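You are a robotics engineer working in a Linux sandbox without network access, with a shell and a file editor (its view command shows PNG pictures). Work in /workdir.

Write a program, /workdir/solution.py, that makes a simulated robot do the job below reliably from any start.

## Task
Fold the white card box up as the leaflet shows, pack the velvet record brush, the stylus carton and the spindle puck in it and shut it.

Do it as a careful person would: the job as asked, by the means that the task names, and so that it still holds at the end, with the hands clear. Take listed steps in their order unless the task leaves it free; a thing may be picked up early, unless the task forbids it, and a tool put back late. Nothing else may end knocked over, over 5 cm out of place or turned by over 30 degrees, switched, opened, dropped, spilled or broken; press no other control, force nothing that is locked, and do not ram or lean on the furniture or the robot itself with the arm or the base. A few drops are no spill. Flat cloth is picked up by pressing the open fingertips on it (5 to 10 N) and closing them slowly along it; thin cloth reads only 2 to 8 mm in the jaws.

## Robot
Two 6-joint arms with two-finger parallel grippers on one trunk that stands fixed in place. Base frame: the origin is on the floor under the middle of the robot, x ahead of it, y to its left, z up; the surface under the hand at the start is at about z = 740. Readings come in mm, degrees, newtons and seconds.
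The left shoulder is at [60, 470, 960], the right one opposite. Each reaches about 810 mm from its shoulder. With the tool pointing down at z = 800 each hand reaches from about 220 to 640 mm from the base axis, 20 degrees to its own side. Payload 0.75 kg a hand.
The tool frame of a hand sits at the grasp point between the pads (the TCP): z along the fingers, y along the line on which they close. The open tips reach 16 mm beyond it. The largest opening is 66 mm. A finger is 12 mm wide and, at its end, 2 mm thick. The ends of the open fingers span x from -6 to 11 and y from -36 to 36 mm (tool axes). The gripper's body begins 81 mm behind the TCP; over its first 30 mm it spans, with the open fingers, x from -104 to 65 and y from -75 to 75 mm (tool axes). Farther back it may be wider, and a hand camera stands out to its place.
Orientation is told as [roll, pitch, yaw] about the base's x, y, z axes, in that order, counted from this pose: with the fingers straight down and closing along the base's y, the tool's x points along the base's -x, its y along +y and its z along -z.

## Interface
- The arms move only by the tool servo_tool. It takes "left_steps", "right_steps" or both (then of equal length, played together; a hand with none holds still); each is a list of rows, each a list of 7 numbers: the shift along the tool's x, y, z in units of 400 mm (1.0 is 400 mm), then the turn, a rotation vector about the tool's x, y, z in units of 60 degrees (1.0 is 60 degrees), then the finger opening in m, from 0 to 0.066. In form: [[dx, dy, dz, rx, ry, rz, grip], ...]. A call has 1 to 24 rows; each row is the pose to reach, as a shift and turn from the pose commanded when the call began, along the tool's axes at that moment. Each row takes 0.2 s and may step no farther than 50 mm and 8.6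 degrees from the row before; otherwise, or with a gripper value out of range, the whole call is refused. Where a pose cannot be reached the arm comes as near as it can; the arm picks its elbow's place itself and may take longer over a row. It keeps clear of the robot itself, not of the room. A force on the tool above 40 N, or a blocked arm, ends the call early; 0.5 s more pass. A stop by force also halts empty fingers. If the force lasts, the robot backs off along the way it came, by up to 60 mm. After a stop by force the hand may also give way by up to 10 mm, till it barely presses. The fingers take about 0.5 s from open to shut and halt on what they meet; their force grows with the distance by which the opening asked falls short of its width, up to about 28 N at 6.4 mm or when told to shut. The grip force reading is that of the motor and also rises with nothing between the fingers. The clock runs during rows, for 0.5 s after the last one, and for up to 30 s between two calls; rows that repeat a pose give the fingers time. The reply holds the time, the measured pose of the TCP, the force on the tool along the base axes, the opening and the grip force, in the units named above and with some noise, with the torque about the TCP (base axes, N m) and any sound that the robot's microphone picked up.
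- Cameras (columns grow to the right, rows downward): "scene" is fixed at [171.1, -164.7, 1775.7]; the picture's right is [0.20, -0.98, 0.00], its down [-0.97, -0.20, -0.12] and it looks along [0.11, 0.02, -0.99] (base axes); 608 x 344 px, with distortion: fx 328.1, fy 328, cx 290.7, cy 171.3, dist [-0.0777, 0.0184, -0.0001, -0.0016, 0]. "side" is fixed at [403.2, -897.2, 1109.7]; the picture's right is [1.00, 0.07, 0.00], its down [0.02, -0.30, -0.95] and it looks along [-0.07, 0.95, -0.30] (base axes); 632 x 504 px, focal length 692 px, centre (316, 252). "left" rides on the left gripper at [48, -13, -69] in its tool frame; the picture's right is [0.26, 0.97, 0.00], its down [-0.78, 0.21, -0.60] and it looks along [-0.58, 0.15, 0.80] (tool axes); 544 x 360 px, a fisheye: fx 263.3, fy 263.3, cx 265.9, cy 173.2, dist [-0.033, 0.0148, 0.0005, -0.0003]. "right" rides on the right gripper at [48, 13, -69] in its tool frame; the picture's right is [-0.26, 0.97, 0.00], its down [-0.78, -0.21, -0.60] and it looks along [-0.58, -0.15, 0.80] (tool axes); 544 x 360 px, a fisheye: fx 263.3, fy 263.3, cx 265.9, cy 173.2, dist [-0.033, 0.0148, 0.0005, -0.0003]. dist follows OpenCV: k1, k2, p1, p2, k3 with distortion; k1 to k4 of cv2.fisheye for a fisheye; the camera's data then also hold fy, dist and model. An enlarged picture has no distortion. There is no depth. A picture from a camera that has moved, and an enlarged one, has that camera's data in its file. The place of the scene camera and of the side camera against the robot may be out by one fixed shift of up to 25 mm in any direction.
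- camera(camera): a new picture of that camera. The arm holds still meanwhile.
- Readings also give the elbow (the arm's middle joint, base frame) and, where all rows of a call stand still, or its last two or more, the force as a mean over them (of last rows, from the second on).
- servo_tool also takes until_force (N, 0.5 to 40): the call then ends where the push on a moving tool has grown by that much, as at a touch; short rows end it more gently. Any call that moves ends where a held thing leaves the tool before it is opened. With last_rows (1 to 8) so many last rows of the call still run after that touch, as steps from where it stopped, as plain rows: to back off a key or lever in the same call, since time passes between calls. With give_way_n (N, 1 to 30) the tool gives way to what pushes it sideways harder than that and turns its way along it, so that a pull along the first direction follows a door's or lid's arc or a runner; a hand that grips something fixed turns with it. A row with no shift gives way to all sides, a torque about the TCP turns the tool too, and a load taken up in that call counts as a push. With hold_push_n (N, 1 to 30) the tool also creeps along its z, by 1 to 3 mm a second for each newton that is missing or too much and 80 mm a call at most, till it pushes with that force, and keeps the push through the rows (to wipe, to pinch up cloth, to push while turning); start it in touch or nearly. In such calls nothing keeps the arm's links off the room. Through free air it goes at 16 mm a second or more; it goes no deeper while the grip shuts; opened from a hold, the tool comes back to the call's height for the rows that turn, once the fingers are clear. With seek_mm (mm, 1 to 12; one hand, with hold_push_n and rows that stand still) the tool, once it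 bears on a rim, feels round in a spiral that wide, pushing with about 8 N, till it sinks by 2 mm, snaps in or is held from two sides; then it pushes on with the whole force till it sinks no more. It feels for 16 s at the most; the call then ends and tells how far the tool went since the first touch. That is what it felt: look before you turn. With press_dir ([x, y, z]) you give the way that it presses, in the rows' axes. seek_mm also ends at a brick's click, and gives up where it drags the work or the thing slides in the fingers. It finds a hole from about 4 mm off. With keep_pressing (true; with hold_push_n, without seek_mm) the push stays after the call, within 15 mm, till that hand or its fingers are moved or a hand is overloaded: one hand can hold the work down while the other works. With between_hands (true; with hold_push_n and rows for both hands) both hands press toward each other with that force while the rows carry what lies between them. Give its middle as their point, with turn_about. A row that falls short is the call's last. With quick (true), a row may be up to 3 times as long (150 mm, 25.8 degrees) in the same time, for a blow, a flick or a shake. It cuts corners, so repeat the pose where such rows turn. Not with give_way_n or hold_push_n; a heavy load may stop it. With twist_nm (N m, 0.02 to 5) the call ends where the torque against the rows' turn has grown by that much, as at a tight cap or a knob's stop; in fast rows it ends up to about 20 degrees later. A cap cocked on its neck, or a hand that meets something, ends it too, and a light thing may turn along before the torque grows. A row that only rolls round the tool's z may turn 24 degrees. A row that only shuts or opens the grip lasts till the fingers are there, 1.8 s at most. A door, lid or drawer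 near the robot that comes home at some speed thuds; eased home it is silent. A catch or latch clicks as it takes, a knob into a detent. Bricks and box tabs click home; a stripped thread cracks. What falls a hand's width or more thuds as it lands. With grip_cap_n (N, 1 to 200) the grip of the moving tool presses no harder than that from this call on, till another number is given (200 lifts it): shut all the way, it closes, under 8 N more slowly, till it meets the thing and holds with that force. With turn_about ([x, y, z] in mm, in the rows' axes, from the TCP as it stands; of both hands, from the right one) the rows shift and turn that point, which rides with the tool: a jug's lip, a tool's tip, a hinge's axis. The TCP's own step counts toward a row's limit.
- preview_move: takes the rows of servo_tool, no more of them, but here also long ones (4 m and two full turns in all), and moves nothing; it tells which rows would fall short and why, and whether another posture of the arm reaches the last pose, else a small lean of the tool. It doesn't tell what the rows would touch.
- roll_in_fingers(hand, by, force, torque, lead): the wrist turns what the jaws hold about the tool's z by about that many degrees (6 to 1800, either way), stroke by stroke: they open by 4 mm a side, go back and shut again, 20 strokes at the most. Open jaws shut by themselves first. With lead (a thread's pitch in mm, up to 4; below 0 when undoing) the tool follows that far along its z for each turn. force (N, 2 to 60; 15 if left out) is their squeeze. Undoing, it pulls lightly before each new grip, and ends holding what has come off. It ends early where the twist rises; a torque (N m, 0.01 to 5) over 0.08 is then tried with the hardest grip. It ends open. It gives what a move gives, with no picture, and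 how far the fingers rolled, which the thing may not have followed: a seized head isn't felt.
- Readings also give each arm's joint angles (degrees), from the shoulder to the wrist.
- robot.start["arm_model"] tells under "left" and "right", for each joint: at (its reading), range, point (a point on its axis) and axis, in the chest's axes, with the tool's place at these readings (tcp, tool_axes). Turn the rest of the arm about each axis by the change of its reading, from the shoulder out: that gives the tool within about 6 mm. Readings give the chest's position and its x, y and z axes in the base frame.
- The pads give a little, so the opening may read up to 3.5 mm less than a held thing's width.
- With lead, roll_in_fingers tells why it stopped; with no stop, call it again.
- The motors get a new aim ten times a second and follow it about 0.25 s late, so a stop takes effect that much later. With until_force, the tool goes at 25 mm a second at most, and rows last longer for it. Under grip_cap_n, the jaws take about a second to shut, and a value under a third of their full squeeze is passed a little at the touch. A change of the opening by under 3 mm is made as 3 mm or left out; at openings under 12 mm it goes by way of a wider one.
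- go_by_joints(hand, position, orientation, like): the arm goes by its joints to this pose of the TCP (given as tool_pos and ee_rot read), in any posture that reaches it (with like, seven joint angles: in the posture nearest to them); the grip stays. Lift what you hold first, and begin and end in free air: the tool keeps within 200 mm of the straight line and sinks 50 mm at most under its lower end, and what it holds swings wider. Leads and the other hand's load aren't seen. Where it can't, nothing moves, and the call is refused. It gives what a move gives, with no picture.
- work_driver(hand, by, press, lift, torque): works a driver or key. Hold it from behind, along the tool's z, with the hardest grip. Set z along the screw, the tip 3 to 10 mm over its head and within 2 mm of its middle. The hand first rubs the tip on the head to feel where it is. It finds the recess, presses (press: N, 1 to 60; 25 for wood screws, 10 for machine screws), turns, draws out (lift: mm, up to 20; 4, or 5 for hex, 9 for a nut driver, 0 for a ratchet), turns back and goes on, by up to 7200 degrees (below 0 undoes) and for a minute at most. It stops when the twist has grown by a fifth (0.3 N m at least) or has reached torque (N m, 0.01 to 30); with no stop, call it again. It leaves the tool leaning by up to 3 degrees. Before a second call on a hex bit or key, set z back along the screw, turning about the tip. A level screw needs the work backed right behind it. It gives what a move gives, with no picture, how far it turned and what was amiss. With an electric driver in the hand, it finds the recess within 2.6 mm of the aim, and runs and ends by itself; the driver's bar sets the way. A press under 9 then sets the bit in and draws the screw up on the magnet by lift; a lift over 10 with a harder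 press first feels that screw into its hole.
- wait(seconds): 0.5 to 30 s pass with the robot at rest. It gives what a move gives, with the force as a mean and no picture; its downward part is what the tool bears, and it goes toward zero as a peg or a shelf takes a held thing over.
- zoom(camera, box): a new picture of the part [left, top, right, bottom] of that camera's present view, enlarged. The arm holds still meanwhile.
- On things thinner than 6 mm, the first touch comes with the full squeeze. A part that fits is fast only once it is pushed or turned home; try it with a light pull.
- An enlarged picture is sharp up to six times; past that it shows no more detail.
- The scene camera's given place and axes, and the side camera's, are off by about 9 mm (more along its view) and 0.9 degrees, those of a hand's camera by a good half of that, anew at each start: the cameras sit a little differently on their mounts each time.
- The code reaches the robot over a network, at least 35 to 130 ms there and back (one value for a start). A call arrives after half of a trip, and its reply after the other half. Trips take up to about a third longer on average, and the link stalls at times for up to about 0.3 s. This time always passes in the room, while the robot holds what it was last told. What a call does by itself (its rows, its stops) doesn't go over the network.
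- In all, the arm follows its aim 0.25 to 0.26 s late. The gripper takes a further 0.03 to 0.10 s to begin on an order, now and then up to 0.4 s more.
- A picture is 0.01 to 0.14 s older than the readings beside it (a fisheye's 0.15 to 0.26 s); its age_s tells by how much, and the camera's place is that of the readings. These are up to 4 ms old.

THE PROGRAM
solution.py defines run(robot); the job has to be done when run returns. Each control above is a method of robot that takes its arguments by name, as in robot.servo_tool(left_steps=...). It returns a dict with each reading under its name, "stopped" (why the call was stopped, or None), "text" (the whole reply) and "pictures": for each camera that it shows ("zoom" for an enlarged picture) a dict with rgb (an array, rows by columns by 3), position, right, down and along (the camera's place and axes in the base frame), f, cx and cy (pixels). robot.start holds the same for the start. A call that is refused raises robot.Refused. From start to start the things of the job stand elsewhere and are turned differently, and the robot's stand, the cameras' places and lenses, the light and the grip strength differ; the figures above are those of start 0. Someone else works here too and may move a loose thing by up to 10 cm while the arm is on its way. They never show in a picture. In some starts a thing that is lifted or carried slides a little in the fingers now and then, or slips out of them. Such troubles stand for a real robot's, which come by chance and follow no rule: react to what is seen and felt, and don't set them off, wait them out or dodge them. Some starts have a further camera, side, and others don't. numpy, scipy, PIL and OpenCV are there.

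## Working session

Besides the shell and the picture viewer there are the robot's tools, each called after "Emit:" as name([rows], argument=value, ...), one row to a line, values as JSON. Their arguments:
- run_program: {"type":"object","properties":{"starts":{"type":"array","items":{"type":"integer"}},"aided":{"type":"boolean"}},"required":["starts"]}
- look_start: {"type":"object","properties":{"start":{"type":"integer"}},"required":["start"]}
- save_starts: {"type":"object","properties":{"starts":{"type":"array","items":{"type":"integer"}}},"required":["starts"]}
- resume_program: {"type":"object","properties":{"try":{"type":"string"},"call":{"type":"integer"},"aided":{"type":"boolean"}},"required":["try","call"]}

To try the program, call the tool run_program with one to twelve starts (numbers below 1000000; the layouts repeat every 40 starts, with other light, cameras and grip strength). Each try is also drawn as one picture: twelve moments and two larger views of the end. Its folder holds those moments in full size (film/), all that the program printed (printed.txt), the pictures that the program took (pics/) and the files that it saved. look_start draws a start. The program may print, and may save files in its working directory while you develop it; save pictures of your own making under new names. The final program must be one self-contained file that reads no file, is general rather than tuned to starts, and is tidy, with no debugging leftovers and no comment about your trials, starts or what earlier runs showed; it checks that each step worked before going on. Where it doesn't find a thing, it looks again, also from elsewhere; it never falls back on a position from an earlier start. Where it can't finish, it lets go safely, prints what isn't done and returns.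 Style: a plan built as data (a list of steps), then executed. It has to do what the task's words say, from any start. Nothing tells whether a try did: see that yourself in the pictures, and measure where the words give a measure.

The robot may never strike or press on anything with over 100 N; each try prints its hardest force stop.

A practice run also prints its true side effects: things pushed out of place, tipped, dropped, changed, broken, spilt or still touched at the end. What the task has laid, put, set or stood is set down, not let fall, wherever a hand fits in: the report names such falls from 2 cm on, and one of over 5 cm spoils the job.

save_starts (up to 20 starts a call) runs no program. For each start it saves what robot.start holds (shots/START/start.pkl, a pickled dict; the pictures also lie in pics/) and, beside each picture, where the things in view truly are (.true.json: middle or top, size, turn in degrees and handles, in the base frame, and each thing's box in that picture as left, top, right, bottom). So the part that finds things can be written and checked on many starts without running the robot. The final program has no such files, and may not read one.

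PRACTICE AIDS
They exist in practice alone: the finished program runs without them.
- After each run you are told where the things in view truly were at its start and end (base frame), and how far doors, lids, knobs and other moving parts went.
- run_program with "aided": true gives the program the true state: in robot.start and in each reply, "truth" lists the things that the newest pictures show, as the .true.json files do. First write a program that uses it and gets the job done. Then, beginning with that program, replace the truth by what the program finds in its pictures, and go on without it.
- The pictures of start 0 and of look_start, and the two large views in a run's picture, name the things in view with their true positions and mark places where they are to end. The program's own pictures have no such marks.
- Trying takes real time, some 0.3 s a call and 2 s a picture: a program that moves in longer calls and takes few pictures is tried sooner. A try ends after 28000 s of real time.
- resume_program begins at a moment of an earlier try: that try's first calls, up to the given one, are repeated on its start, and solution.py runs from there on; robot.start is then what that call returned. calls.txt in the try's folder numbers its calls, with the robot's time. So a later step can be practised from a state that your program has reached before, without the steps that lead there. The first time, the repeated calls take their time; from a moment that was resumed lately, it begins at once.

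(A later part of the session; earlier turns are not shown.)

```bash
cd /workdir && cat src/i_fold.py
```

```text
# ---------------------------------------------------------------- folding with one hand

SET_SHARE = 0.63                    # how much of a further bend a crease keeps
PRESS = 20.0


def rim_in_hand(length, angle, inset, roll):
    """Where a panel's rim lies from the inner finger's end: across the jaws and up along them."""
    rim = np.array([length * cosd(angle) + inset, length * sind(angle) - CARD / 2])
    return rim @ [cosd(roll), sind(roll)], rim @ [-sind(roll), cosd(roll)]


def span_at(length, angle, inset, roll):
    """The span at which the outer finger holds a panel at this angle."""
    if angle - roll > 90:
        return (CARD / 2 * (1 + cosd(angle)) + inset * sind(angle)) / sind(angle - roll)
    across, up = rim_in_hand(length, angle, inset, roll)
    return across + CARD / 2 * sind(angle - roll) - 0.07 * max(up, 0)


@dataclass
class Pinch(Step):
    """Fold a panel up stroke by stroke, far beyond the angle at which it is to rest.

    The inner finger holds the card down beside the crease. The outer one sticks to the panel's rim
    and takes it along while the hand rolls over the inner finger's end.
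    """
    name: str
    rest: float                     # the least angle at which it is to rest
    bend: float                     # how far a stroke bends it at the most
    squeeze: float = None           # how far a last squeeze bends it, where the strokes are not enough
    deep: float = 44.0              # how far from the crease the inner finger stands for that
    flip: int = 1
    along: float = 0.0
    station: tuple = MAIN_STATION
    hand = "left"
    inset = 40.0

    @property
    def title(self):
        return f"fold the {self.name}"

    @property
    def length(self):
        return PANELS[self.name].length

    @property
    def ranges(self):
        return [{self.name: (0, 104)}] + [{ear: (-44, 8)} for ear in carried_by(self.name)[1:]]

    def angle(self, box):
        return max(box.angle[self.name], 0)

    def aim(self, crease, inset, z, roll, span, **rest):
        axes = crease.axes @ Ry(-roll) @ Rz(-90 * self.flip) @ DOWN
        return Aim(crease(-inset, self.along, z), axes, span, -self.flip, **rest)

    def poses(self, box):
        crease = box.crease(self.name)
        stages = [(4, 1.5, -2.7, WIDE), (4, 60, 0, WIDE), (4, 1.5, 30, WIDE)] + [(self.deep, 1.5, 45, 16)] * (self.bend > 90)
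        return [(self.hand, self.aim(crease, *stage)) for stage in stages]

    def done(self, job):
        return self.angle(job.box) >= job.enough(self.name, self.rest)

    def do(self, job):
        hand, more = self.hand, 0.0
        for _ in range(9):
            bring(job, self)
            job.watch(other(hand))
            job.approach(hand, self.aim(job.box.crease(self.name), min(self.inset, 20), 0, 0, WIDE), other(hand))
            squeezing, last = self.squeeze and self.angle(job.box) > 68, False
            try:
                if squeezing:
                    last = self.press_over(job, min(self.squeeze + more, self.squeeze + 6))
                else:
                    last = self.stroke(job, self.bend + more) and not self.squeeze
            except Trouble as trouble:
                print(f"A stroke on the {self.name} broke off: {trouble}")
            job.bends[self.name] += last
            for _ in range(3):
                with suppress(Trouble):
                    self.come_off(job)
                    break
            job.hover(hand, job.arms[hand].aim)
            job.look(*HANDS, ranges=self.ranges[:None if squeezing else 1])
            if self.done(job):
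                return
            more += last * min((self.rest + 2 - self.angle(job.box)) / SET_SHARE, 8)

    def set_on(self, job, deepest, roll):
        """Set the open hand astride the panel and press. Returns the crease as the hand has found it, and the inset."""
        angle, crease = self.angle(job.box), Box(job.box.place).crease(self.name)
        inset = min(WIDE - self.length * cosd(angle) - CARD / 2 * sind(angle) - 4.3, deepest)
        job.press(self.hand, self.aim(crease, inset, CARD / 2, roll, WIDE), PRESS)
        u, along, z = crease.local(job.arms[self.hand].aim.point)
        return crease.child((0, along - self.along, z), np.eye(3)), -u

    def come_off(self, job):
        """Open the fingers and roll them upright before the push ends: a rolled one may take the card along."""
        arm = job.arms[self.hand]
        level = self.aim(Box(job.box.place).crease(self.name), 0, 0, 0, WIDE)
        rolled = level.axes[:, 2] @ arm.aim.axes[:, 2] < cosd(10)
        held = replace(arm.aim.seen_as(level), span=arm.opening, grip=None, push=-0.8 * PRESS * rolled * Z)
        opening = [replace(held, span=span) for span in np.arange(held.span, WIDE + 6, 6).clip(0, WIDE)]
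        upright = replace(level, point=held.point, push=held.push)
        job.arms.move(self.hand, *opening, rest=0)
        job.arms.move(self.hand, opening[-1].toward(upright, 0.85), upright.moved(8 * Z, push=np.zeros(3)), grip_cap_n=200)
        arm.bias[:] = 0

    def stroke(self, job, goal):
        """Returns whether the stroke was to reach the goal."""
        arms, hand, length, start = job.arms, self.hand, self.length, self.angle(job.box)
        first, last, cap, short = (-2.7, 30, 10, 8) if start < 8 else (0, 45, 7, 5)
        crease, inset = self.set_on(job, self.inset, first)
        push, up = crease.axes @ [-4, 0, -PRESS], rim_in_hand(length, start, inset, first)[1]
        path = []
        for roll in np.linspace(first, last, int((last - first) / 2.9) + 1):
            angle = roll + np.degrees(np.arcsin(min((up + inset * sind(roll) + CARD / 2 * cosd(roll)) / length, 0.9999)))
            span = span_at(length, angle, inset, roll)
            path.append(self.aim(crease, inset, 1.2 * sind(roll), roll, span, grip=span - short,
                                 push=push - 0.7 * cap * sind(roll) * Z))
            if angle > goal:
                break
        arms.move(hand, path[0], rest=3, grip_cap_n=cap)
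        arms.move(hand, *path[1:], rest=0)
        if inset > 19 and goal > max(angle, 125) and span > span_at(length, goal - 6, inset, roll):
            spans = np.linspace(span, span_at(length, goal, inset, roll), int(span / 5) + 2)[1:]
            arms.move(hand, *(self.aim(crease, inset, 1.2 * sind(roll), roll, s, grip=s - 4, push=push) for s in spans),
                      rest=13, grip_cap_n=16)
            angle = goal
        return angle >= goal

    def press_over(self, job, goal):
        """Lean the outer finger on the upright panel and squeeze it down."""
        arms, hand = job.arms, self.hand
        crease, inset = self.set_on(job, self.deep, 0)

        def rolled(span, inward=2, **rest):
            return self.aim(crease, inset, 1.2 * sind(45), 45, span, push=crease.axes @ [-inward, 0, -PRESS], **rest)

        half_way, end = (span_at(self.length, angle, inset, 45) for angle in (136, goal))
        arms.move(hand, rolled(WIDE), swing=4)
        arms.move(hand, *map(rolled, np.linspace(WIDE, half_way, 8)[1:]), rest=2)
        spans = end + 2 + (half_way - end - 2) * 0.75 ** np.arange(1, 12)
        arms.move(hand, *(rolled(span, 3, grip=end) for span in spans), grip_cap_n=20)
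        arms.wait(9)
        return True


@dataclass
class Curl(Pinch):
    """Bend the front wall's far end up a little, so that a finger gets under it."""
    hand = "right"
    inset = 3.5
    ranges = [{"wall top": (0, 18)}]

    def angle(self, box):
        return max(box.angle["wall top"] + box.angle["inner wall"], 0)


# ---------------------------------------------------------------- folding with both hands

def hold_down(job, hand, where, force=16.0, flat=True):
    """Keep the box still with a fingertip at the aim that where(box) gives."""
    job.approach(hand, where(job.box), other(hand), height=120)
    job.press(hand, where(job.box), force, flat)


@dataclass
class Ear(Step):
    """Turn an ear in while the other hand holds the card down: first swept round, then squeezed against its side."""
    name: str
    rest: float                     # the least angle at which it is to rest
    bend: float
    station = MAIN_STATION

    def __post_init__(self):
        self.title, self.ranges = f"turn the {self.name} in", [{self.name: (-44, 104)}]
        self.sx, self.sy = np.sign(PANELS[self.name].crease)
        self.hand = "left" if self.sy > 0 else "right"

    def holder(self, box):
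        y, heading = (-115, 80) if self.sy > 0 else (45, -80)
        return fingertip(box.frame(0, y, CARD), box.frame.axes @ Rz(heading) @ Ry(-22) @ DOWN)

    def aim(self, box, angle, finger, radius=38.0, span=WIDE, squeezing=False):
        """The inner (1) or the outer finger (-1) on the ear's outside; squeezing, the outer one backs the side wall."""
        x, y = 87 - radius * sind(angle) + 1.5 * cosd(angle), 78.2 + radius * cosd(angle) + 1.5 * sind(angle)
        axes = box.frame.axes @ Rx(-20 * self.sy) @ Rz(90 * self.sy) @ DOWN
        return Aim(box.frame(self.sx * x, self.sy * y, 11), axes, span - x * squeezing, finger * self.sx * self.sy, 1)

    def poses(self, box):
        aims = [self.aim(box, -53, -1, 50), self.aim(box, 95, -1), self.aim(box, 20, 1, 42), self.aim(box, 125, 1),
                self.aim(box, self.bend, 1, span=88.5, squeezing=True)]
        return [(self.hand, aim) for aim in aims] + [(other(self.hand), self.holder(box))]

    def done(self, job):
        return job.box.angle[self.name] >= job.enough(self.name, self.rest)

    def do(self, job):
        hand, bend = self.hand, self.bend
        job.watch(hand)
        hold_down(job, other(hand), self.holder)
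        job.approach(hand, self.aim(job.box, 0, -1))
        for _ in range(5):
            start = job.box.angle[self.name]
            squeezed = start > 35
            if squeezed:
                self.squeeze(job, bend)
            else:
                self.sweep(job)
            job.bends[self.name] += squeezed
            job.hover(hand, job.arms[hand].aim)
            job.look(hand, ranges=[{self.name: (start - 8, 104)}])
            if self.done(job):
                break
            bend = min(bend + squeezed * (self.rest + 3 - job.box.angle[self.name]) / SET_SHARE, 170)
        job.let_go(other(hand))

    def sweep(self, job):
        box, start = job.box, min(job.box.angle[self.name], 0)
        job.travel(self.hand, self.aim(box, start - 22, -1, 50))
        job.arms.move(self.hand, *(self.aim(box, angle, -1) for angle in np.linspace(start, 95, 7)), step=8)
        job.arms.move(self.hand, *(self.aim(box, angle, -1) for angle in (70, 45, 22)), step=12)

    def squeeze(self, job, bend):
        arms, hand, box, start = job.arms, self.hand, job.box, job.box.angle[self.name]

        def between(angle, side):
            return self.aim(box, angle, 1, span=side, squeezing=True)

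        job.travel(hand, self.aim(box, start - 27, 1, 42))
        arms.settle(hand)
        arms.move(hand, *(self.aim(box, angle, 1) for angle in np.linspace(start, 125, 5)), step=8)
        arms.move(hand, *(between(125, side) for side in np.linspace(114, 90, 4)))
        arms.move(hand, *(between(angle, 88.5) for angle in np.linspace(125, bend, 6)[1:]), step=4, rest=10, grip_cap_n=14)
        arms.move(hand, *(between(angle, 90) for angle in (145, 130, 115, 100)),
                  self.aim(box, 85, 1), self.aim(box, 66, 1), step=10, grip_cap_n=200)


class FrontWall(Step):
    """Raise the front wall, roll its far end over the ears and squeeze it home until the tabs click.

    Of two creases in a row the softer one takes all the bend, so the finger always pushes close to the one that is to bend.
    """

    title = "roll the front wall over the ears"
    station = MAIN_STATION
    ranges = [{"front wall": (0, 90), "wall top": (0, 90)}]
    RAISED = [{"front wall": (0, 60), "wall top": (0, 27)}]
    HOME = {"front wall": 89.5, "wall top": 80, "inner wall": 99.5,
            **dict.fromkeys(("right side", "left side", "right front ear", "left front ear"), 89.5)}
    PUSH = [(10, 44), (22, 44), (35, 44), (50, 44), (65, 40), (80, 32), (95, 24)]       # wall, lean of the finger
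    # the inner finger's way round the wall's upper crease and its distance from it, span, push
    ROLL = [(28, 16, 50, 12), (52, 16, 46, 12), (76, 16.5, 40, 13), (98, 17, 34, 15), (112, 17.5, 28, 17)]
    DOWN_INSIDE = [(117, 32, 33, 5), (121, 42, 42, 3), (135, 43, 34, 3)]

    @staticmethod
    def holder(box):
        return fingertip(box.frame(0, 40, CARD), box.frame.axes @ Rx(-32) @ DOWN)

    @staticmethod
    def astride(box, y, z, span, lean=0, finger=1, **rest):
        return Aim(box.frame(0, y, z), box.frame.axes @ Rx(lean) @ DOWN, span, finger, **rest)

    def under_rim(self, box, wall, curl, push=0.0):
        """The back of the shut fingers under the rim of the wall's curled end."""
        end = box.folded({"front wall": wall, "wall top": 0, "inner wall": curl}).panel("inner wall")
        y, z = box.frame.local(end(PANELS["inner wall"].length, 0, -CARD / 2))[1:]
        return self.astride(box, y + 2, max(z - 12, 3), 0, 40, push=push * box.frame.axes[:, 1])

    def behind(self, box, wall, lean, span=0.0, finger=1):
        """A finger's end on the outside of the wall itself."""
        y, z = box.frame.local(box.folded({"front wall": wall}).panel("front wall")(45, 0, -CARD))[1:]
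        return self.astride(box, y, z, span, lean, finger)

    def over_top(self, box, angle, radius, span, push):
        """The inner finger pressing the end of the upright wall round its upper crease."""
        y, z = box.frame.local(box.folded({"front wall": 90}).crease("wall top").origin)[1:]
        return self.astride(box, y + radius * sind(angle), z + radius * cosd(angle), span,
                            push=push * box.frame.axes @ [0, max(cosd(angle + 12), 0.15), -sind(angle + 12)])

    def poses(self, box):
        aims = [self.under_rim(box, 0, 10).moved(-25 * Y), self.behind(box, *self.PUSH[0]).moved(-9 * Y),
                self.astride(box, -41, 54, 56), self.astride(box, -62, 14, 21, -6)]
        return [("right", aim) for aim in aims] + [("left", self.holder(box))]

    @staticmethod
    def curl(box):
        return box.angle["wall top"] + box.angle["inner wall"]

    def done(self, job):
        return job.box.angle["front wall"] > 83 and self.curl(job.box) > 168

    def do(self, job):
        job.watch("right")
        hold_down(job, "left", self.holder, 22)
        job.look("right")
        if job.box.angle["front wall"] < 30 and self.curl(job.box) < 60:
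            self.lift(job)
        if self.curl(job.box) < 60:
            self.roll_over(job)
        else:
            self.push_up(job)
        self.squeeze_home(job)
        job.let_go("left")
        if job.arms.heard.count("click") < 2:
            raise Trouble("the tabs have not clicked home")
        for name, angle in self.HOME.items():
            job.tracker.expect(name, angle, 0.2)
        job.locked.update(self.HOME)
        job.watch(*HANDS)
        job.look(*HANDS)

    def lift(self, job):
        """Lift the wall by its end until the finger gets under the wall itself, and push it upright."""
        arms, box = job.arms, job.box
        start, curl, back = box.angle["front wall"], self.curl(box), box.frame.axes[:, 1]
        job.travel("right", self.under_rim(box, start, curl).moved(-14 * back + 3 * Z))
        arms.settle("right")
        rise = [(start, curl), (start + 3, curl + 10), (max(start, 16), curl + 15), (32, curl + 20)]
        push = [self.behind(box, *stage) for stage in self.PUSH]
        arms.move("right", *(self.under_rim(box, *stage, 3) for stage in rise), push[0].moved(-9 * back), step=6, rest=0)
        arms.move("right", *push, step=7, rest=5)
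        arms.move("right", *push[:2:-1], push[3].moved(-55 * back), step=14)
        job.hover("right", Aim(box.frame(-75, -90, 0), box.frame.axes @ DOWN), 170)
        job.look("right", ranges=self.RAISED, held=True)
        if job.box.angle["front wall"] < 30:
            raise Trouble("the front wall has not come up")

    def roll_over(self, job):
        arms, box = job.arms, job.box
        start, back = box.angle["front wall"], box.frame.axes[:, 1]
        push = [self.behind(box, start, 44), *(self.behind(box, *stage) for stage in self.PUSH if stage[0] > start + 5)]
        job.travel("right", push[0].moved(-45 * back))
        arms.move("right", *push, step=10, rest=0)
        top = replace(self.over_top(box, 2, 14, 0, 0), push=2 * back)
        arms.move("right", *(replace(top, span=span) for span in np.linspace(0, 50, 9)), step=5, swing=4)
        arms.move("right", *(self.over_top(box, *stage) for stage in self.ROLL), step=4, rest=4)
        arms.move("right", *(self.over_top(box, *stage) for stage in self.DOWN_INSIDE), step=4)

    def push_up(self, job):
        """Raise a wall whose end is bent well over: the outer finger behind it, the inner one above that end."""
        arms, box, start = job.arms, job.box, min(job.box.angle["front wall"], 80)
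        first = self.behind(box, start, 40, WIDE, -1).moved(box.frame.axes @ [0, -10, 0])
        job.travel("right", first.moved(-50 * first.axes[:, 2]))
        arms.move("right", first, *(self.behind(box, wall, 40, WIDE, -1) for wall in np.linspace(start, 89, 5)), step=7)
        arms.move("right", *(self.behind(box, 89, *stage, -1) for stage in ((35, 56), (28, 51), (15, 46), (4, 45))), step=4, swing=3)
        arms.move("right", *(self.over_top(box, *stage) for stage in self.DOWN_INSIDE[1:]), step=4)

    def squeeze_home(self, job):
        """Squeeze the doubled wall and rock the hand: one way lifts the tabs over the floor, the other drives them in."""
        arms, box = job.arms, job.box

        def squeezing(lean, span, grip=0):
            return self.astride(box, -83.3, 15, span, lean, -1, grip=grip)

        arms.move("right", self.astride(box, -56, 17, 28, -2), self.astride(box, -62, 14, 21, -6), step=4)
        arms.heard = ""
        arms.move("right", squeezing(-6, 17), rest=3, grip_cap_n=200)
        for stroke in range(5):
            if stroke and arms["right"].opening < 11:
                arms.move("right", squeezing(-6, 13, 13), squeezing(7, 13, 13), swing=4)
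            for lean in (7, -7):
                arms.move("right", squeezing(lean, arms["right"].opening), swing=3, rest=3)
            if arms.heard.count("click") > 1:
                break
        arms.move("right", self.astride(box, -90, 15, 30, 0, -1), rest=3)
        arms.move("right", arms["right"].aim.moved(80 * Z))
```

```bash
cd /workdir && cat src/j_lid.py src/k_plan.py
```

```text
# ---------------------------------------------------------------- the back wall and the lid

LID_RANGES = [{"back wall": (0, 93), "lid": (0, 99)}]
LID_OPEN, LID_DOWN = [{"back wall": (24, 60), "lid": (6, 57)}], [{"back wall": (78, 93), "lid": (66, 99)}]


def hook(box):
    """The right hand hooked over the front wall's top, where it keeps the box from sliding or tipping."""
    return Aim(box.frame(0, -76, WALL_TOP), box.frame.axes @ Rx(48) @ DOWN, 14, 1)


def unhook(job):
    axes = job.box.frame.axes
    job.let_go("right", shifts=(axes @ [0, -10, 8], axes @ [0, -55, 20]))


def lid_point(box, wall, lid, radius, x=0.0):
    """Where a finger's end lies on the lid's outside, at some radius from its crease."""
    return box.folded({"back wall": wall, "lid": lid}).panel("lid")(radius, -x, -CARD / 2) + 1.2 * box.frame.axes[:, 1]


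def behind_lid(box, wall, lid, radius, lean=48, span=0.0):
    """The left hand behind the lid: under its far end as long as that lies flatter than the finger's back."""
    face, length = 115 - lean, PANELS["lid"].length
    point = lid_point(box, wall, lid, radius)
    if wall + lid < face:
        point = lid_point(box, wall, lid, length) - (length - radius) * box.frame.axes @ [0, cosd(face), sind(face)]
    return Aim(np.maximum(point, [-np.inf, -np.inf, TABLE + 4]), box.frame.axes @ Rx(-lean) @ DOWN, span, -1)


class BackWall(Step):
    """Bend the back wall and the lid up from behind. Let go, they sink half way back and leave the box open."""

    title = "fold the back wall and the lid up"
    station = MAIN_STATION
    ranges = LID_RANGES
    RISE = [(6, 24, 129), (13, 32, 130), (20, 42, 132), (26, 52, 135), (24, 54, 70)]    # wall, lid, finger's radius
    PUSH = [(wall, max(68 - wall, 0), -6) for wall in (8, 18, 30, 42, 55, 68, 82, 98)]

    def poses(self, box):
        aims = [behind_lid(box, 0, 0, 154).moved(45 * Y), behind_lid(box, *self.PUSH[-1])]
        return [("left", aim) for aim in aims] + [("right", hook(box))] + Shut().poses(box)

    def done(self, job):
        return job.box.angle["back wall"] > 28

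    def do(self, job):
        arms = job.arms
        job.watch("left")
        hold_down(job, "right", hook, 12, flat=False)
        job.look("left")
        if job.box.angle["back wall"] + job.box.angle["lid"] < 9:
            self.lift_end(job)
            job.watch("left")
            job.look("left", ranges=[{"back wall": (0, 9), "lid": (0, 27)}])
        box = job.box
        back = box.frame.axes[:, 1]
        under = behind_lid(box, box.angle["back wall"], box.angle["lid"], 127)
        job.travel("left", under.moved(30 * back))
        rise = [stage for stage in self.RISE if sum(stage[:2]) > min(box.angle["back wall"] + box.angle["lid"], 75)]
        push = [behind_lid(box, *stage) for stage in self.PUSH]
        arms.move("left", under, *(behind_lid(box, *stage) for stage in rise), push[0].moved(9 * back), step=12)
        arms.move("left", *push, step=6, rest=10)
        arms.move("left", *push[:2:-1], push[3].moved(110 * back + 10 * Z), step=12)
        unhook(job)
        job.watch(*HANDS)
        job.look(*HANDS, ranges=LID_OPEN)

    @staticmethod
    def lift_end(job):
        arms, box = job.arms, job.box
        back, under = box.frame.axes[:, 1], behind_lid(box, 0, 0, 154)
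        job.travel("left", under.moved(45 * back))
        arms.settle("left")
        arms.move("left", under.moved(2 * back), step=6)
        arms.move("left", *(behind_lid(box, 0, lid, 154) for lid in (5, 10, 20, 30, 42)), behind_lid(box, 6, 48, 154), step=8)
        arms.move("left", *(behind_lid(box, 0, lid, 154) for lid in (42, 30, 20)),
                  behind_lid(box, 0, 20, 154).moved(25 * back), step=10)


@dataclass
class Pack(Step):
    index: int
    station = MAIN_STATION

    @property
    def title(self):
        return f"pack the {make_items()[self.index].name}"

    def poses(self, box):
        return Shut().poses(box)

    def done(self, job):
        item = job.items[self.index]
        return item.place is not None and self.clearance(job, item.place) > 1

    def clearance(self, job, place):
        """How far the item, at a place, keeps inside the walls and the flap's way, and off what has been packed."""
        item = job.items[self.index]
        inside = ([85, 72] - abs(job.box.frame.local(item.outline(place))[:, :2])).min()
        return min([inside] + [item.gap(packed, place) for packed in job.items[:self.index]])

    def do(self, job):
        item = job.items[self.index]
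        job.watch(*HANDS)
        job.look(*HANDS)
        box = job.box
        shifts = sorted(product(range(-18, 19, 6), (0, -4, 4, 12, 24, 48, 72)), key=np.linalg.norm)
        targets = [(*box.frame(*np.add(item.berth[:2], shift), 0)[:2], box.place[2] + item.berth[2]) for shift in shifts]
        try:
            move_item(job, item, [target for target in targets if self.clearance(job, target) > 6], CARD)
        except NoGrip:
            if item.level:
                drag(job, item, targets[0])
            else:
                park(job, item, [box.place])


class Shut(Step):
    """The left hand brings the lid over, the right one bends the flap in behind the front wall."""

    title = "shut the lid"
    station = MAIN_STATION
    ranges = LID_RANGES
    TUCK = [(22, 70, 2), (22, 85, 3), (22, 100, 3.5), (21, 112, 4), (17, 110, 4), (13.5, 106, 4)]   # gape, flap, push

    @staticmethod
    def on_flap(box, gape, flap, push=0.0):
        point = box.folded({"back wall": 90, "lid": 90 - gape, "flap": flap}).panel("flap")(30, 0, -CARD / 2)
        axes = box.frame.axes
        return Aim(point - 1.2 * axes[:, 1], axes @ Rx(35) @ DOWN, finger=1,
                   push=push * axes @ [0, sind(flap - gape), -cosd(flap - gape)])

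    @staticmethod
    def flush(box):
        """One finger on the front wall's top, the other on the lid."""
        return Aim(box.frame(0, -78, WALL_TOP), box.frame.axes @ DOWN, 20, -1)

    def poses(self, box):
        left = [behind_lid(box, wall, lid, 48, 42, 60) for wall, lid in ((41, 28), (90, 63))]
        right = [hook(box), self.on_flap(box, 22, 55), self.flush(box), Aim(box.frame(0, 0, 70), DOWN, 30)]
        return [("left", aim) for aim in left] + [("right", aim) for aim in right]

    def done(self, job):
        return job.box.gape < 5 and job.box.angle["back wall"] > 82

    def do(self, job):
        job.watch(*HANDS)
        job.look(*HANDS)
        if job.box.gape > 14:
            self.bring_over(job)
            self.tuck(job)
            job.watch(*HANDS)
            job.look(*HANDS, ranges=LID_DOWN)
        if 2.5 < job.box.gape <= 14:
            job.press("right", self.flush(job.box), 10, flat=False)
            job.let_go("right")
            job.watch("right")
            job.look(*HANDS, ranges=LID_DOWN)

    @staticmethod
    def bring_over(job):
        arms = job.arms
        hold_down(job, "right", hook, 12, flat=False)
        job.look("left")
        box = job.box

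        def behind(wall, lid, radius=48):
            return replace(behind_lid(box, wall, lid, radius, 42, 60), point=lid_point(box, wall, lid, radius))

        touch = behind(box.angle["back wall"], box.angle["lid"], 30)
        job.travel("left", touch.moved(box.frame.axes @ [0, 110, 10]))
        arms.move("left", touch, step=12)
        stages = [(wall, max(lid, box.angle["lid"] + 5), radius)
                  for wall, lid, radius in ((60, 28, 31), (75, 32, 33), (89, 40, 36), (90, 48, 43), (90, 55, 48))]
        arms.move("left", *(behind(*stage) for stage in stages), step=6)
        unhook(job)
        arms.move("left", behind(90, 63), step=4)
        job.tracker.expect("back wall", 89, 3)
        job.tracker.expect("lid", 63, 5)
        job.watch("right")
        job.look("right", ranges=[{"lid": (45, 80)}])

    def tuck(self, job):
        arms, box = job.arms, job.box
        tip = arms["left"].now(arms["left"].aim).point
        radius, x = box.panel("lid").local(tip)[0] + 1, box.frame.local(tip)[0]
        y, z = box.frame.local(lid_point(box, 90, 69, radius))[1:]
        span = np.hypot(83.3 - y, z - 42)

        def on_lid(gape, ahead=0.0, down=2.0, play=0.0):
            """One finger on the lid, the other behind the back wall."""
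            point = lid_point(box, 90, 90 - gape, radius, x)
            lean = np.degrees(np.arccos(min((83.3 + play - box.frame.local(point)[1]) / span, 1)))
            return Aim(point, box.frame.axes @ Rx(-lean) @ DOWN, span, -1, push=box.frame.axes @ [0, -ahead, -down])

        arms.move("left", on_lid(21), step=3, swing=2)
        job.look("right", ranges=[{"lid": (55, 82)}])
        box = job.box
        back = box.frame.axes[:, 1]
        touch = self.on_flap(box, box.gape, box.angle["flap"])
        job.travel("right", touch.moved(-25 * back + 5 * Z))
        arms.settle("right")
        arms.move("right", touch, step=5)
        for gape, flap, push in self.TUCK:
            arms.move_both({"left": [on_lid(gape, push, 2 + 0.6 * push)], "right": [self.on_flap(box, gape, flap, push)]}, 4, rest=2)
        off = self.on_flap(box, *self.TUCK[-1][:2]).moved(-14 * back + 2 * Z)
        arms.move_both({"left": [on_lid(12, 1, 5)], "right": [off]}, 4, rest=2)
        arms.move("right", off.moved(-30 * back + 30 * Z))
        for gape, down in ((8, 6), (6, 6)):
            arms.move("left", on_lid(gape, 1, down, 1.5), step=4, swing=2)
        arms.move("left", arms["left"].aim.moved(6 * Z + 2 * back, push=np.zeros(3)), step=2)
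        arms.move("left", arms["left"].aim.moved(60 * Z + 30 * back), step=10)


# ---------------------------------------------------------------- the plan

PLAN = [
    Survey(),
    Calibrate("left"),
    Calibrate("right"),
    MakeRoom(),
    Pinch("right side", rest=86, bend=138, squeeze=158, along=45, station=SIDE_STATION),
    Pinch("left side", rest=86, bend=138, squeeze=158, flip=-1, along=-58, station=SIDE_STATION),
    Ear("right front ear", rest=82, bend=158),
    Ear("left front ear", rest=82, bend=158),
    Ear("right back ear", rest=91, bend=167),
    Ear("left back ear", rest=91, bend=167),
    Curl("inner wall", rest=6, bend=60, flip=-1, along=-5),
    FrontWall(),
    Pinch("right wing", rest=86, bend=165, squeeze=163, deep=31),
    Pinch("left wing", rest=86, bend=165, squeeze=163, deep=31, flip=-1),
    Pinch("flap", rest=50, bend=103),
    BackWall(),
    Pack(0),
    Pack(1),
    Pack(2),
    Shut(),
]
TRIES = 6


def carry_out(job, step):
    """Try a step until it is seen to be done. After a try that fails, let go and find the box again."""
    for attempt in range(TRIES):
        try:
            if attempt:
                job.recover()
                if len(job.calibrated) == len(HANDS):
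                    job.look_again(step.ranges)
            if not step.done(job):
                if step.station:
                    bring(job, step)
                step.do(job)
            if step.done(job):
                return True
        except (Trouble, job.robot.Refused) as trouble:
            print(f"While trying to {step.title}: {trouble}")
    return False


def run(robot):
    job = Job(robot)
    job.recover()
    for number, step in enumerate(PLAN):
        if not carry_out(job, step):
            print("Not done: " + "; ".join(later.title for later in PLAN[number:]) + ".")
            break
    else:
        print("The box is folded, packed and shut.")
    with suppress(Trouble, robot.Refused):
        job.recover()
        job.go_home()
```

```bash
cd /workdir && cat src/g_items.py src/h_station.py
```

```text
# ---------------------------------------------------------------- carrying the things

def take_stock(job):
    """Chart the table and find what things the scene camera shows."""
    job.go_home()
    view = job.shoot("scene")
    if job.match([view], (), [[], FAR_OFF], (12, 7, 4, 3, 3)) and max(job.box.angle.values()) < 4:
        job.room = Room(view, job.box)
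    for item in job.items:
        notice(job, item, view, (440, -170), 380)


def notice(job, item, view, middle, reach):
    """Take the place of an item from a view, if that shows it."""
    place = item.find(view, job.room, middle, reach)
    if place is None:
        return False
    item.level = CARD * (abs(job.box.frame.local(on_table(*place).origin)[:2]) < 80).all()
    if item.level:
        finer = item.find(view, job.room, place, 60, item.level)
        place = place if finer is None else finer
    if item.place is not None:
        place[2] = item.place[2] + wrap(place[2] - item.place[2], 180)
    item.place = place
    return True


def spot(job, item):
    """Find an item anywhere: with the scene camera, or else with the right hand's from several places."""
    item.place = None
    take_stock(job)
    for x, y in [(420, -200), (330, -300), (520, -260), (330, -80), (520, -40), job.box.place[:2]]:
        views = (gaze("right", np.array([x, y, TABLE]), Rz(yaw) @ DOWN, 330) for yaw in (45, 0, 90, -45, 135))
        aim = next((aim for aim in views if job.possible("right", aim, 10)), None)
        if item.place is None and aim:
            job.travel("right", aim)
            notice(job, item, job.shoot("right"), (x, y), 200)
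    if item.place is None:
        raise Trouble(f"the {item.name} is not seen")


def sight(job, item, aim):
    """Find an item with the right hand drawn back from an aim at it. Returns whether it lies where it was expected."""
    before = item.place
    job.hover("right", aim.moved(aim.axes @ [10, 0, -80]), 75)
    view = job.shoot("right")
    if not (notice(job, item, view, before, 70) or notice(job, item, view, before, 170)):
        spot(job, item)
    return apart(before, item.place) < 12


@dataclass
class Grip:
    """How the right hand holds an item: turned against its length, rolled across the fingers, pitched along them."""
    item: Item
    turned: float
    roll: float
    pitch: float

    @property
    def width(self):
        return self.item.size[self.turned % 180 == 0] / cosd(self.roll)

    def aim(self, place, level, play=0.0, **rest):
        span = min(self.width + play, WIDE)
        point = np.array([*place[:2], TABLE + level + (3.5 if self.roll else 5) + span * abs(sind(self.roll)) / 2])
        return replace(fingertip(point, Rz(place[2] + self.turned) @ Rx(self.roll) @ Ry(self.pitch) @ DOWN, span), **rest)

    def fits(self, job, place, level, play, obstacles):
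        aim = self.aim(place, level, play)
        return job.possible("right", aim) and aim.gap(obstacles[obstacles[:, 2] > aim.point[2] - 1]) > 3

    def way(self, target, level, obstacles):
        """Aims that carry the item to above a target, no higher than what stands in the way asks for."""
        item = self.item
        places = np.linspace(item.place, target, int(apart(item.place, target) / 15) + 2)
        near = np.linalg.norm(places[:, None, :2] - obstacles[:, :2], axis=2) < np.hypot(*item.size[:2]) / 2 + 22
        heights = np.where(near, obstacles[:, 2] - TABLE, max(item.level, level)).max(1) + 10
        heights = np.maximum.accumulate([max(heights[i:] - 22 * np.arange(len(heights) - i)) for i in range(len(heights))])
        return [self.aim(place, height, grip=0) for place, height in zip(places, heights)]


def choose_grip(job, item, targets, level, upright):
    """The most upright grip that takes the item from its place to one of the targets, with that target."""
    obstacles, symmetry = job.obstacles(item), 45 if item.round else 180
    turns = range(0, 360, 45 if item.round else 180 if upright or item.size[0] > 54 else 90)
    rolls = (0,) if upright or item.round else (0, 8, -8, 15, -15)
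    grips = [Grip(item, *way) for way in product(turns, rolls, range(-40, 41, 8))]
    for grip in sorted(grips, key=lambda g: 3 * abs(g.roll) + abs(g.pitch) + g.width / 2):
        if not grip.fits(job, item.place, item.level, 20, obstacles):
            continue
        for x, y, yaw in targets:
            turning = sorted(wrap(yaw - item.place[2] + np.arange(0, 360, symmetry)), key=abs)
            for target in (np.array([x, y, item.place[2] + by]) for by in turning if abs(by) < 140):
                if grip.fits(job, target, level, 10, obstacles):
                    way = grip.way(target, level, obstacles)
                    if all(job.possible("right", aim, -4) for aim in way):
                        if abs(np.diff([job.arms["right"].solve(aim) for aim in way], axis=0)).max() < 30:
                            return grip, target
    raise NoGrip(f"no grip takes the {item.name} to where it should go")


def pick_up(job, item, targets, level, upright):
    """Close the right hand on an item that is to go to one of the targets. Returns the grip and the target."""
    arms, arm = job.arms, job.arms["right"]
    if item.place is None:
        spot(job, item)
    for _ in range(4):
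        grip, target = choose_grip(job, item, targets, level, upright)
        if sight(job, item, grip.aim(item.place, item.level)):
            break
    else:
        raise Trouble(f"the {item.name} does not stay where it was seen")
    aim = grip.aim(item.place, item.level, 20)
    job.travel("right", aim.moved(22 * Z))
    arms.settle("right")
    arms.move("right", aim, step=7)
    if arm.now(aim).point[2] > aim.point[2] + 5:
        raise Trouble(f"a finger has come down on the {item.name}")
    arms.move("right", grip.aim(item.place, item.level, grip=0), rest=8, grip_cap_n=item.squeeze)
    if not -6 < arm.opening - grip.width < 4:
        raise Trouble(f"the fingers have missed the {item.name}")
    return grip, target


def set_down(job, grip, target, level):
    """Lower the held item on to its target, let it go and see where it has come to lie."""
    item, arms = grip.item, job.arms
    arms.move("right", grip.aim(target, level + 8, grip=0), step=15, carrying=True)
    arms.move("right", grip.aim(target, level - 1, grip=0), step=4)
    free = grip.aim(target, level, 10)
    arms.move("right", free, rest=2, grip_cap_n=200)
    item.place, item.level = target, level
    arms.move("right", arms["right"].lifted(free, TABLE + 80), step=15)
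    sight(job, item, grip.aim(target, level))


def move_item(job, item, targets, level=0.0):
    """Carry an item to the first of the targets that will do; those at a level above the table are in the box."""
    box = job.box
    grip, target = pick_up(job, item, targets, level, upright=level > 0)
    way = grip.way(target, level, job.obstacles(item))
    job.arms.move("right", *way, step=16, carrying=True)
    if level and not (job.match([job.shoot("left")], (), [NEAR_BY, FAR_OFF]) and apart(box.place, job.box.place) < 7):
        job.arms.move("right", *way[::-1], step=16, carrying=True)
        set_down(job, grip, item.place, item.level)
        raise Trouble("the box has been moved")
    set_down(job, grip, target, level)


def drag(job, item, goal):
    """Press on top of an item and draw it some way toward a goal, past what else lies there."""
    obstacles, way = job.obstacles(item), np.r_[goal[:2] - item.place[:2], 0]

    def clearance(shift):
        return min(np.linalg.norm(item.outline(item.place + shift)[:, None, :2] - obstacles[:, :2], axis=2).min(), 15)

    shift = max((Rz(by) @ unit(way) * min(np.linalg.norm(way), 60) for by in (0, 25, -25, 50, -50)), key=clearance)
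    for lean, heading in product(range(0, 49, 6), range(0, 360, 30)):
        aim = fingertip(item.top, Rz(heading) @ Ry(-lean) @ DOWN)
        if all(job.possible("right", end, 3) and end.gap(obstacles) > 3 for end in (aim, aim.moved(shift))):
            break
    else:
        raise Trouble(f"the {item.name} is out of reach")
    if sight(job, item, aim):
        job.press("right", replace(aim, point=item.top), item.squeeze, flat=False)
        held = job.arms["right"].aim
        job.arms.move("right", held.moved(shift, push=held.push + 0.4 * item.squeeze * unit(shift)), step=6, rest=2)
        job.let_go("right")
        item.place = item.place + shift
        sight(job, item, aim.moved(shift))


# ---------------------------------------------------------------- sliding the box to where the hands reach it

SIDE_STATION, MAIN_STATION = (408, 70, 3), (400, 2, 2)
STATIONS = np.array(list(product(range(340, 441, 4), range(-34, 111, 4), range(-9, 22, 3))), float)
FLAT_AREA = [(140, -139), (88, -197), (45, -275)]       # half widths and front ends, of the blank and the hand before it
WALLED_AREA = [(90, -100)]


def placed(places, points):
    """Where points given round a box at the origin lie for each of many places of the box."""
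    c, s, (x, y, z) = cosd(places[:, 2:]), sind(places[:, 2:]), np.atleast_2d(points).T
    return np.dstack([places[:, :1] + c * x - s * y, places[:, 1:2] + s * x + c * y, z + 0 * c])


def work_gap(job, places, points):
    """How far points keep out of the area that the work needs, for the worst of some places of the box."""
    local = np.array([on_table(*place).local(points) for place in places])
    area = WALLED_AREA if job.locked else FLAT_AREA
    return np.min([np.maximum(abs(local[..., 0]) - half, front - local[..., 1]) for half, front in area], axis=(0, 1))


def margins(job, steps, places):
    """How much room some steps have to spare with the box at each of the places."""
    box, room = job.box.moved((0, 0, 0)), job.room
    gaps = [room.leaflet_gap(placed(places, box.corners())).min(1) - 8,
            room.edge_gap(placed(places, box.frame(PANELS["floor"].corners))).min(1)]
    for hand, aim in (pose for step in steps for pose in step.poses(box)):
        gaps.append(job.leeway(hand, placed(places, aim.hull), placed(places, aim.wrist)[:, 0]))
    return np.min(gaps, axis=0)


def best_station(job, step):
    """The place for the box at which the step has most room, if it can be with the next ones too, and that room."""
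    spare = margins(job, [step], STATIONS)
    good = np.flatnonzero(spare >= min(spare.max() - 2, 7))
    ahead = margins(job, [later for later in PLAN[PLAN.index(step):] if later.station == step.station], STATIONS[good])
    off = np.linalg.norm((STATIONS[good] - step.station) * [1, 1, 2], axis=1)
    best = good[(np.minimum(spare[good], 12) + np.clip(ahead, -5, 10) - 0.1 * off).argmax()]
    return STATIONS[best], spare[best]


def in_the_way(job, item, places):
    return not item.level and work_gap(job, places, item.outline()).min() < 12


def park(job, item, places):
    """Set an item down within easy reach, clear of the box at all these places."""
    spots = np.array(list(product(range(270, 600, 15), range(-480, -120, 15), (0, 45, 90, 135))), float)
    spots = spots[np.linalg.norm(spots[:, :2] - SHOULDER["right"][:2], axis=1) < 570]
    foot, berth = (placed(spots, item.outline((0, 0, 0), room)) for room in ((0, 0), (8, 24)))
    gaps = [work_gap(job, places, foot).min(1) - 25, job.room.edge_gap(foot).min(1) - 12,
            job.room.leaflet_gap(berth).min(1) - 30]
    for another in job.items:
        if another is not item and another.place is not None:
            edges = another.outline(room=(4, 12))[::2, :2]
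            gaps.append(np.linalg.norm(berth[:, ::2, None, :2] - edges, axis=3).min((1, 2)) - 8)
            gaps.append(np.linalg.norm(spots[:, :2] - another.place[:2], axis=1) - 70)
    spare = np.min(gaps, axis=0)
    cost = np.linalg.norm(spots[:, :2] - item.place[:2], axis=1) - 8 * np.minimum(spare, 15)
    targets = [spots[i] for i in np.argsort(cost + 1000 * (spare < 0)) if spare[i] > -8][:40]
    if not targets:
        raise Trouble(f"there is no room to set the {item.name} aside")
    for _ in range(3):
        try:
            return move_item(job, item, targets)
        except NoGrip:
            drag(job, item, targets[0])


def slide_contacts(job, hand, target):
    """Aims at which the shut fingers can press on flat card and stay on it while the box goes to the target."""
    box, obstacles, found = job.box, job.obstacles(), []
    ends = [Box(place).frame for place in (box.place, target)]
    for name, y, wide in (("lid", 235, 55), ("lid", 175, 55), ("back wall", 108, 55), ("floor", 45, 45), ("floor", 0, 45),
                          ("floor", -45, 45), ("front wall", -108, 60), ("inner wall", -168, 60)):
        if box.panel(name).axes[2, 2] < cosd(5) or box.panel(name).origin[2] > TABLE + 5:
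            continue
        for x in (0, -wide, wide):
            points = [end(x, y, CARD) for end in ends]
            for lean in (0, 10, -10, 20, -20, 30):
                aims = [fingertip(point, leaning(hand, points[0], lean) @ DOWN) for point in points]
                if (all(job.possible(hand, aim, 3) and job.room.edge_gap(aim.point) > 12 for aim in aims)
                        and aims[0].gap(obstacles[obstacles[:, 2] > TABLE + 8]) > 6):
                    found.append((abs(lean) + abs(x) / 10, aims))
                    break
    return found


def slide(job, target):
    """Press on the card with both hands and slide it to the target; with one alone it cannot be turned."""
    arms, start = job.arms, job.box.place
    contacts = {hand: slide_contacts(job, hand, target) for hand in HANDS}
    choices = []
    for (cost, left), (more, right) in product(*contacts.values()):
        spread = left[0].point[1] - right[0].point[1]
        if spread > 100 and min(min(a.gap(b.hull), b.gap(a.hull)) for a, b in zip(left, right)) > 25:
            choices.append((cost + more - 0.15 * min(spread, 300), {"left": left[0], "right": right[0]}))
    if not choices:
        target = np.r_[start[:2] + unit(target[:2] - start[:2]) * min(np.linalg.norm(target[:2] - start[:2]), 80), start[2]]
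        choices = [(cost, {hand: aims[0]}) for hand in HANDS for cost, aims in slide_contacts(job, hand, target)]
    if not choices:
        raise Trouble("no hand can slide the box")
    aims = min(choices, key=lambda choice: choice[0])[1]
    for hand in HANDS:
        if hand in aims:
            job.hover(hand, aims[hand], 110)
        else:
            job.travel(hand, HOME[hand])
    job.look(*aims)
    if apart(start, job.box.place) > 15:
        raise Trouble("the box has been moved")
    for hand, aim in aims.items():
        job.press(hand, aim, 14)
    frames = [on_table(*place) for place in np.linspace(job.box.place, target, int(apart(start, target) / 7) + 2)]
    paths = {}
    for hand in aims:
        held = arms[hand].aim
        points = np.array([frame(frames[0].local(held.point)) for frame in frames])
        paths[hand] = [replace(held, point=point, push=held.push + 6 * unit(way))
                       for point, way in zip(points, np.gradient(points, axis=0))]
    arms.move_both(paths, 20, rest=2)
    short = {hand: (path[-1].point - arms[hand].now(path[-1]).point) * [1, 1, 0] for hand, path in paths.items()}
    if max(map(np.linalg.norm, short.values())) > 2.5:
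        arms.move_both({hand: [path[-1].moved(np.clip(short[hand], -15, 15))] for hand, path in paths.items()}, 4, rest=2)
    job.tracker.expect("place", target, (8, 8, 3))
    job.let_go(*aims)
    for hand in aims:
        job.hover(hand, arms[hand].aim, 130)
    job.look(*aims)


def bring(job, step):
    """Slide the box, if need be, to where the step can be done, and clear away what lies in the way."""
    for _ in range(6):
        here = job.box.place
        spare = margins(job, [step], here[None])[0] if apart(here, step.station) < 90 else -np.inf
        target, best = (here, spare) if spare >= 0 else best_station(job, step)
        stays = spare >= min(0, best - 4)
        places = [here] if stays else np.linspace(here, target, 6)
        blocking = [item for item in job.items if item.place is not None and in_the_way(job, item, places)]
        if blocking:
            job.travel("left", HOME["left"])
            park(job, blocking[0], [*places, MAIN_STATION])
        elif stays:
            return
        else:
            slide(job, target)
    raise Trouble("the box does not get to where the hands reach it")


class MakeRoom(Step):
    """Set aside what lies where the blank is to be folded, or where the hand could not take it upright later."""

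    title = "make room for folding"

    def places(self, job):
        stations = [best_station(job, next(step for step in PLAN if step.station == station))[0]
                    for station in (SIDE_STATION, MAIN_STATION)]
        return [*np.linspace(job.box.place, stations[0], 6), *stations]

    def awkward(self, job):
        places = self.places(job)
        for item in job.items:
            reach = np.linalg.norm(item.place[:2] - SHOULDER["right"][:2])
            if in_the_way(job, item, places) or reach > 585 or item.place[0] < 262:
                yield item

    def done(self, job):
        return all(item.place is not None for item in job.items) and not any(self.awkward(job))

    def do(self, job):
        take_stock(job)
        for item in job.items:
            if item.place is None:
                spot(job, item)
        for item in sorted(self.awkward(job), key=lambda item: item.place[1]):
            park(job, item, self.places(job))
```

```bash
cd /workdir && cat dev/sm.py; cat dev/dbg.py; cat dev/go.py; ls runs | tail -20
```

```text
# compact per-step summary: python3 dev/sm.py RUNPREFIX [from [to]]
import sys,re,glob
KEY={4:['RS'],5:['LS'],6:['RFE'],7:['LFE'],8:['RBE'],9:['LBE'],10:['IW','WT'],11:['FW'],12:['RW'],13:['LW'],14:['FL'],15:['BW','LID'],19:['BW','LID']}
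a=int(sys.argv[2]) if len(sys.argv)>2 else 0; b=int(sys.argv[3]) if len(sys.argv)>3 else 99
for d in sorted(glob.glob('runs/'+sys.argv[1]+'*')):
    print('=====',d); step=-1; out={}; T={}
    for l in open(d+'/log.txt'):
        m=re.match(r'#### (\d+) .*call (\d+)',l)
        if m: step=int(m[1]); out[step]=[f'{step}@{m[2]}']; peak={}; continue
        o=out.setdefault(step,[])
        if l.startswith('  '):
            for k,v in re.findall(r'(\w+)=(-?[\d.]+)(?= |$)',l): T[k]=float(v); peak[k]=max(peak.get(k,-99),float(v))
            m=re.search(r'box=\((.*?)\)',l)
            if m:
                T['box']=m[1]
                if abs(int(m[1].split(',')[-1]))>3: o.append('TILT'+m[1].split(',')[-1])
        elif l.startswith('*'):
            m=re.search(r'(ok|FAIL) (\d+)/(\d+)',l)
            if m[1]=='FAIL': o.append(f'<{l.split()[1]} FAIL {m[2]}/{m[3]}>')
            elif int(m[2])<.76*int(m[3]): o.append(f'<{l.split()[1]} weak {m[2]}/{m[3]}>')
            ks=[k for k in KEY.get(step,[]) if k in peak]
            if ks: o.append('/'.join(f'{peak[k]:.0f}' for k in ks)+'>'+'/'.join(f'{T[k]:.0f}' for k in ks))
            for k,v,e in re.findall(r'(\w+)=(-?\d+)\(([-+]\d+)',l):
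                if k in KEY.get(step,[]) and abs(int(e))>3 and k not in('WT','IW'): o.append(f'[{k}est{v}]')
            peak={}
        elif l.startswith('> slide'): o.append('slide')
        elif l.startswith('> grip'): o.append('g:'+re.sub(r' +',',',re.search(r'(brush|carton|puck) \S+ \S+ \S+',l)[0]))
        elif l.startswith('+'):
            if 'not seen' in l: o.append('unseen:'+l.split()[4]+l.split()[3])
        elif l.startswith('!!'): o.append('slip' if 'left the tool' in l else 'click' if 'click' in l else '!!'+l[3:90].strip())
        elif l.startswith('#### ALL'):
            t=eval(l[l.index('{'):]); o.append('DONE '+' '.join(f'{k}={t[k]:.0f}' for k in ('BW','LID','FL','RW','LW','RS','LS'))+' '+str(t['box']))
        else: o.append('{'+re.sub(r'^While trying to [^:]*: ','',l.strip())[:110]+'}')
    print(' | '.join(' '.join(o) for s,o in out.items() if a<=s<=b and len(o)>1))

# ======== DEV ========
import builtins, pickle, json, time, io, sys, base64, zlib
np.set_printoptions(precision=1,suppress=True,linewidth=200)
def print(*a,**k):
    with open('log.txt','a') as f: builtins.print(*a,**k,file=f)
SHORT={'right side':'RS','left side':'LS','right front ear':'RFE','left front ear':'LFE','right back ear':'RBE','left back ear':'LBE','front wall':'FW','wall top':'WT','inner wall':'IW','back wall':'BW','lid':'LID','right lid wing':'RW','left lid wing':'LW','lid flap':'FL'}
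LONG={'RW':'right wing','LW':'left wing','FL':'flap',**{v:k for k,v in SHORT.items() if v not in('RW','LW','FL')}}
ABBR={v:k for k,v in LONG.items()}
TRUTH={}; SHOWN={}; G=dict(job=None,t=0,rec=[],keep=True)
def tru(r):
    for t in r.get('truth',[]):
        n=t['name'].replace('white card box ','')
        if n in SHORT: TRUTH[SHORT[n]]=t['now']
        elif n=='white card box': TRUTH['box']=tuple(int(v) for v in (*t['centre'],t['yaw'],t['tilt']))
        elif 'centre' in t: TRUTH[n.split()[-1]]=tuple(int(v) for v in (*t['centre'],t['yaw'],t['tilt']))
def news():
    new={k:v for k,v in TRUTH.items() if (max(abs(np.subtract(v,SHOWN.get(k,0)))[:3])>1 if isinstance(v,tuple) else abs(v-SHOWN.get(k,0))>.9)}
    SHOWN.update(new); return ' '.join(f'{k}={v}'.replace(' ','') for k,v in new.items())
def caller():
    f=sys._getframe(2); o=[]
    while f and f.f_code.co_name not in('run','carry_out'):
        if f.f_code.co_name not in('play','move','move_both','fly','stay','g','w','<listcomp>','dev_play','split_play'): o.append(f'{f.f_code.co_name}:{f.f_lineno}')
        f=f.f_back
    return '<'.join(o[:2])
class Counted:
    def __init__(s,robot,n=0): s.r=robot; s.n=n; s.start=robot.start; s.Refused=robot.Refused
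    def __getattr__(s,k):
        if k in('r','n'): raise AttributeError(k)
        f=getattr(s.r,k)
        def g(**kw):
            out=f(**kw); s.n+=1; tru(out); G['t']=out.get('time_s',G['t'])
            for key in out:
                if key=='heard' or 'out of reach' in key or (key=='stopped' and out[key]): print('!!',key,str(out[key])[:200])
            return out
        return g
_play=Arms.play
def dev_play(s,paths,*a,**k):
    try: _play(s,paths,*a,**k)
    finally:
        F=G['job'].box.frame
        for h in paths:
            m=s[h]; n=m.now(m.aim); print(f"  {s.robot.n} {caller()} {h[0]}",F.local(n.point),'e',F.axes.T@(n.point-m.aim.point),'F',(F.axes.T@m.force).round().astype(int),f'o{m.opening}/{m.squeeze}',news())
Arms.play=dev_play
_match=Job.match
def dev_match(s,views,ranges,searches,*a):
    if G['keep']: G['rec'].append(dict(n=s.robot.n,state=s.tracker.state.copy(),doubt=s.tracker.doubt.copy(),views=[(v.camera,v.lens,v.q) for v in views],args=(ranges,searches,*a),truth=dict(TRUTH)))
    ok=_match(s,views,ranges,searches,*a); b=s.box; T=s.tracker
    o=f"* {s.robot.n} {caller()} {'+'.join(v.camera[0] for v in views)} {'ok' if ok else 'FAIL'} {G['fit']} at {b.place}"
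    if 'box' in TRUTH: o+=f" d{b.place-np.array(TRUTH['box'])[[0,1,3]]}"
    for n in CREASES:
        t=TRUTH.get(ABBR[n],b.angle[n])
        if any(n in g for g in ranges) or abs(t-b.angle[n])>2: o+=f" {ABBR[n]}={b.angle[n]:.0f}({t-b.angle[n]:+.0f}~{T.spread(n)[0]:.1f})"
    print(o); return ok
Job.match=dev_match
_fit=Tracker.fit
def dev_fit(s,*a):
    p,ok=_fit(s,*a); G['fit']=f'{ok.sum()}/{len(ok)}'; return p,ok
Tracker.fit=dev_fit
class Pk(pickle.Pickler):
    def persistent_id(s,o):
        if isinstance(o,Counted): return 'robot'
        n=getattr(o,'__name__',None)
        if isinstance(n,str) and globals().get(n) is o: return n
def checkpoint(job,name):
    b=io.BytesIO(); room=job.room
    if room: room.chart.rgb=room.chart.points=room.chart.pale=room.chart.seen=None; room.gap=room.gap.round()
    Pk(b).dump((job,dict(TRUTH))); open(f'cp_{name}.pkl','wb').write(pickle.dumps(dict(n=job.robot.n,z=zlib.compress(b.getvalue()))))
def start(robot):
    tru(robot.start)
    if STATE is None: job=Job(Counted(robot))
    else:
        st=pickle.loads(base64.b64decode(STATE)); r=Counted(robot,st['n'])
        class Un(pickle.Unpickler):
            def persistent_load(s,k): return r if k=='robot' else globals()[k]
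        job,t=Un(io.BytesIO(zlib.decompress(st['z']))).load(); TRUTH.update(t); tru(robot.start); news()
    G['job']=job; return job
_notice=notice
def notice(job,item,view,*a):
    ok=_notice(job,item,view,*a); t=TRUTH.get(item.name.split()[-1]); p=item.place
    print(f"+ {job.robot.n} {caller()} {view.camera[0]} {item.name.split()[-1]}",(p,item.level,t and np.r_[p[:2]-t[:2],wrap(p[2]-t[3],180)]) if ok else 'not seen'); return ok
_best=best_station
_slide=slide
def slide(job,target): print('> slide',job.box.place,'->',target); _slide(job,target)
_cg=choose_grip
def choose_grip(*a):
    t=time.time(); g,tg=_cg(*a); print('> grip',g.item.name,g.turned,g.roll,g.pitch,g.item.place,'->',tg,f'{time.time()-t:.1f}s'); return g,tg
def dump(): pickle.dump(G['rec'],open('rec.pkl','wb'))
import traceback
def run(robot):
    job=start(robot); first=G.get('first',0)
    try:
        if STATE is None: job.recover()
        elif STALE:
            job.arms.take(robot.start); job.robot.n=STALE
            for m in job.arms.arm.values(): m.aim=m.now(); m.halted(); m.rebase()
            job.recover(); job.look_again(PLAN[job.next].ranges)
        for i,step in enumerate(PLAN):
            if i<getattr(job,'next',0): continue
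            if i>LAST: break
            print(f'#### {i} {step.title} call {job.robot.n} t={G["t"]}')
            ok=carry_out(job,step)
            if not ok: print('#### FAILED',i); break
            job.next=i+1; checkpoint(job,str(i))
        else:
            job.recover(); job.go_home(); job.arms.wait(5); job.shoot('scene'); print('#### ALL DONE',news(),TRUTH)
    except Exception: print(traceback.format_exc()[-1500:])
    finally: dump()
073_start2
074_start2
075_start2
076_start2
077_start2
078_start0
078_start12
078_start2
078_start9
079_start9
080_start9
081_start9
082_start9
083_start11
083_start13
083_start16
083_start17
083_start3
083_start8
084_start13
```

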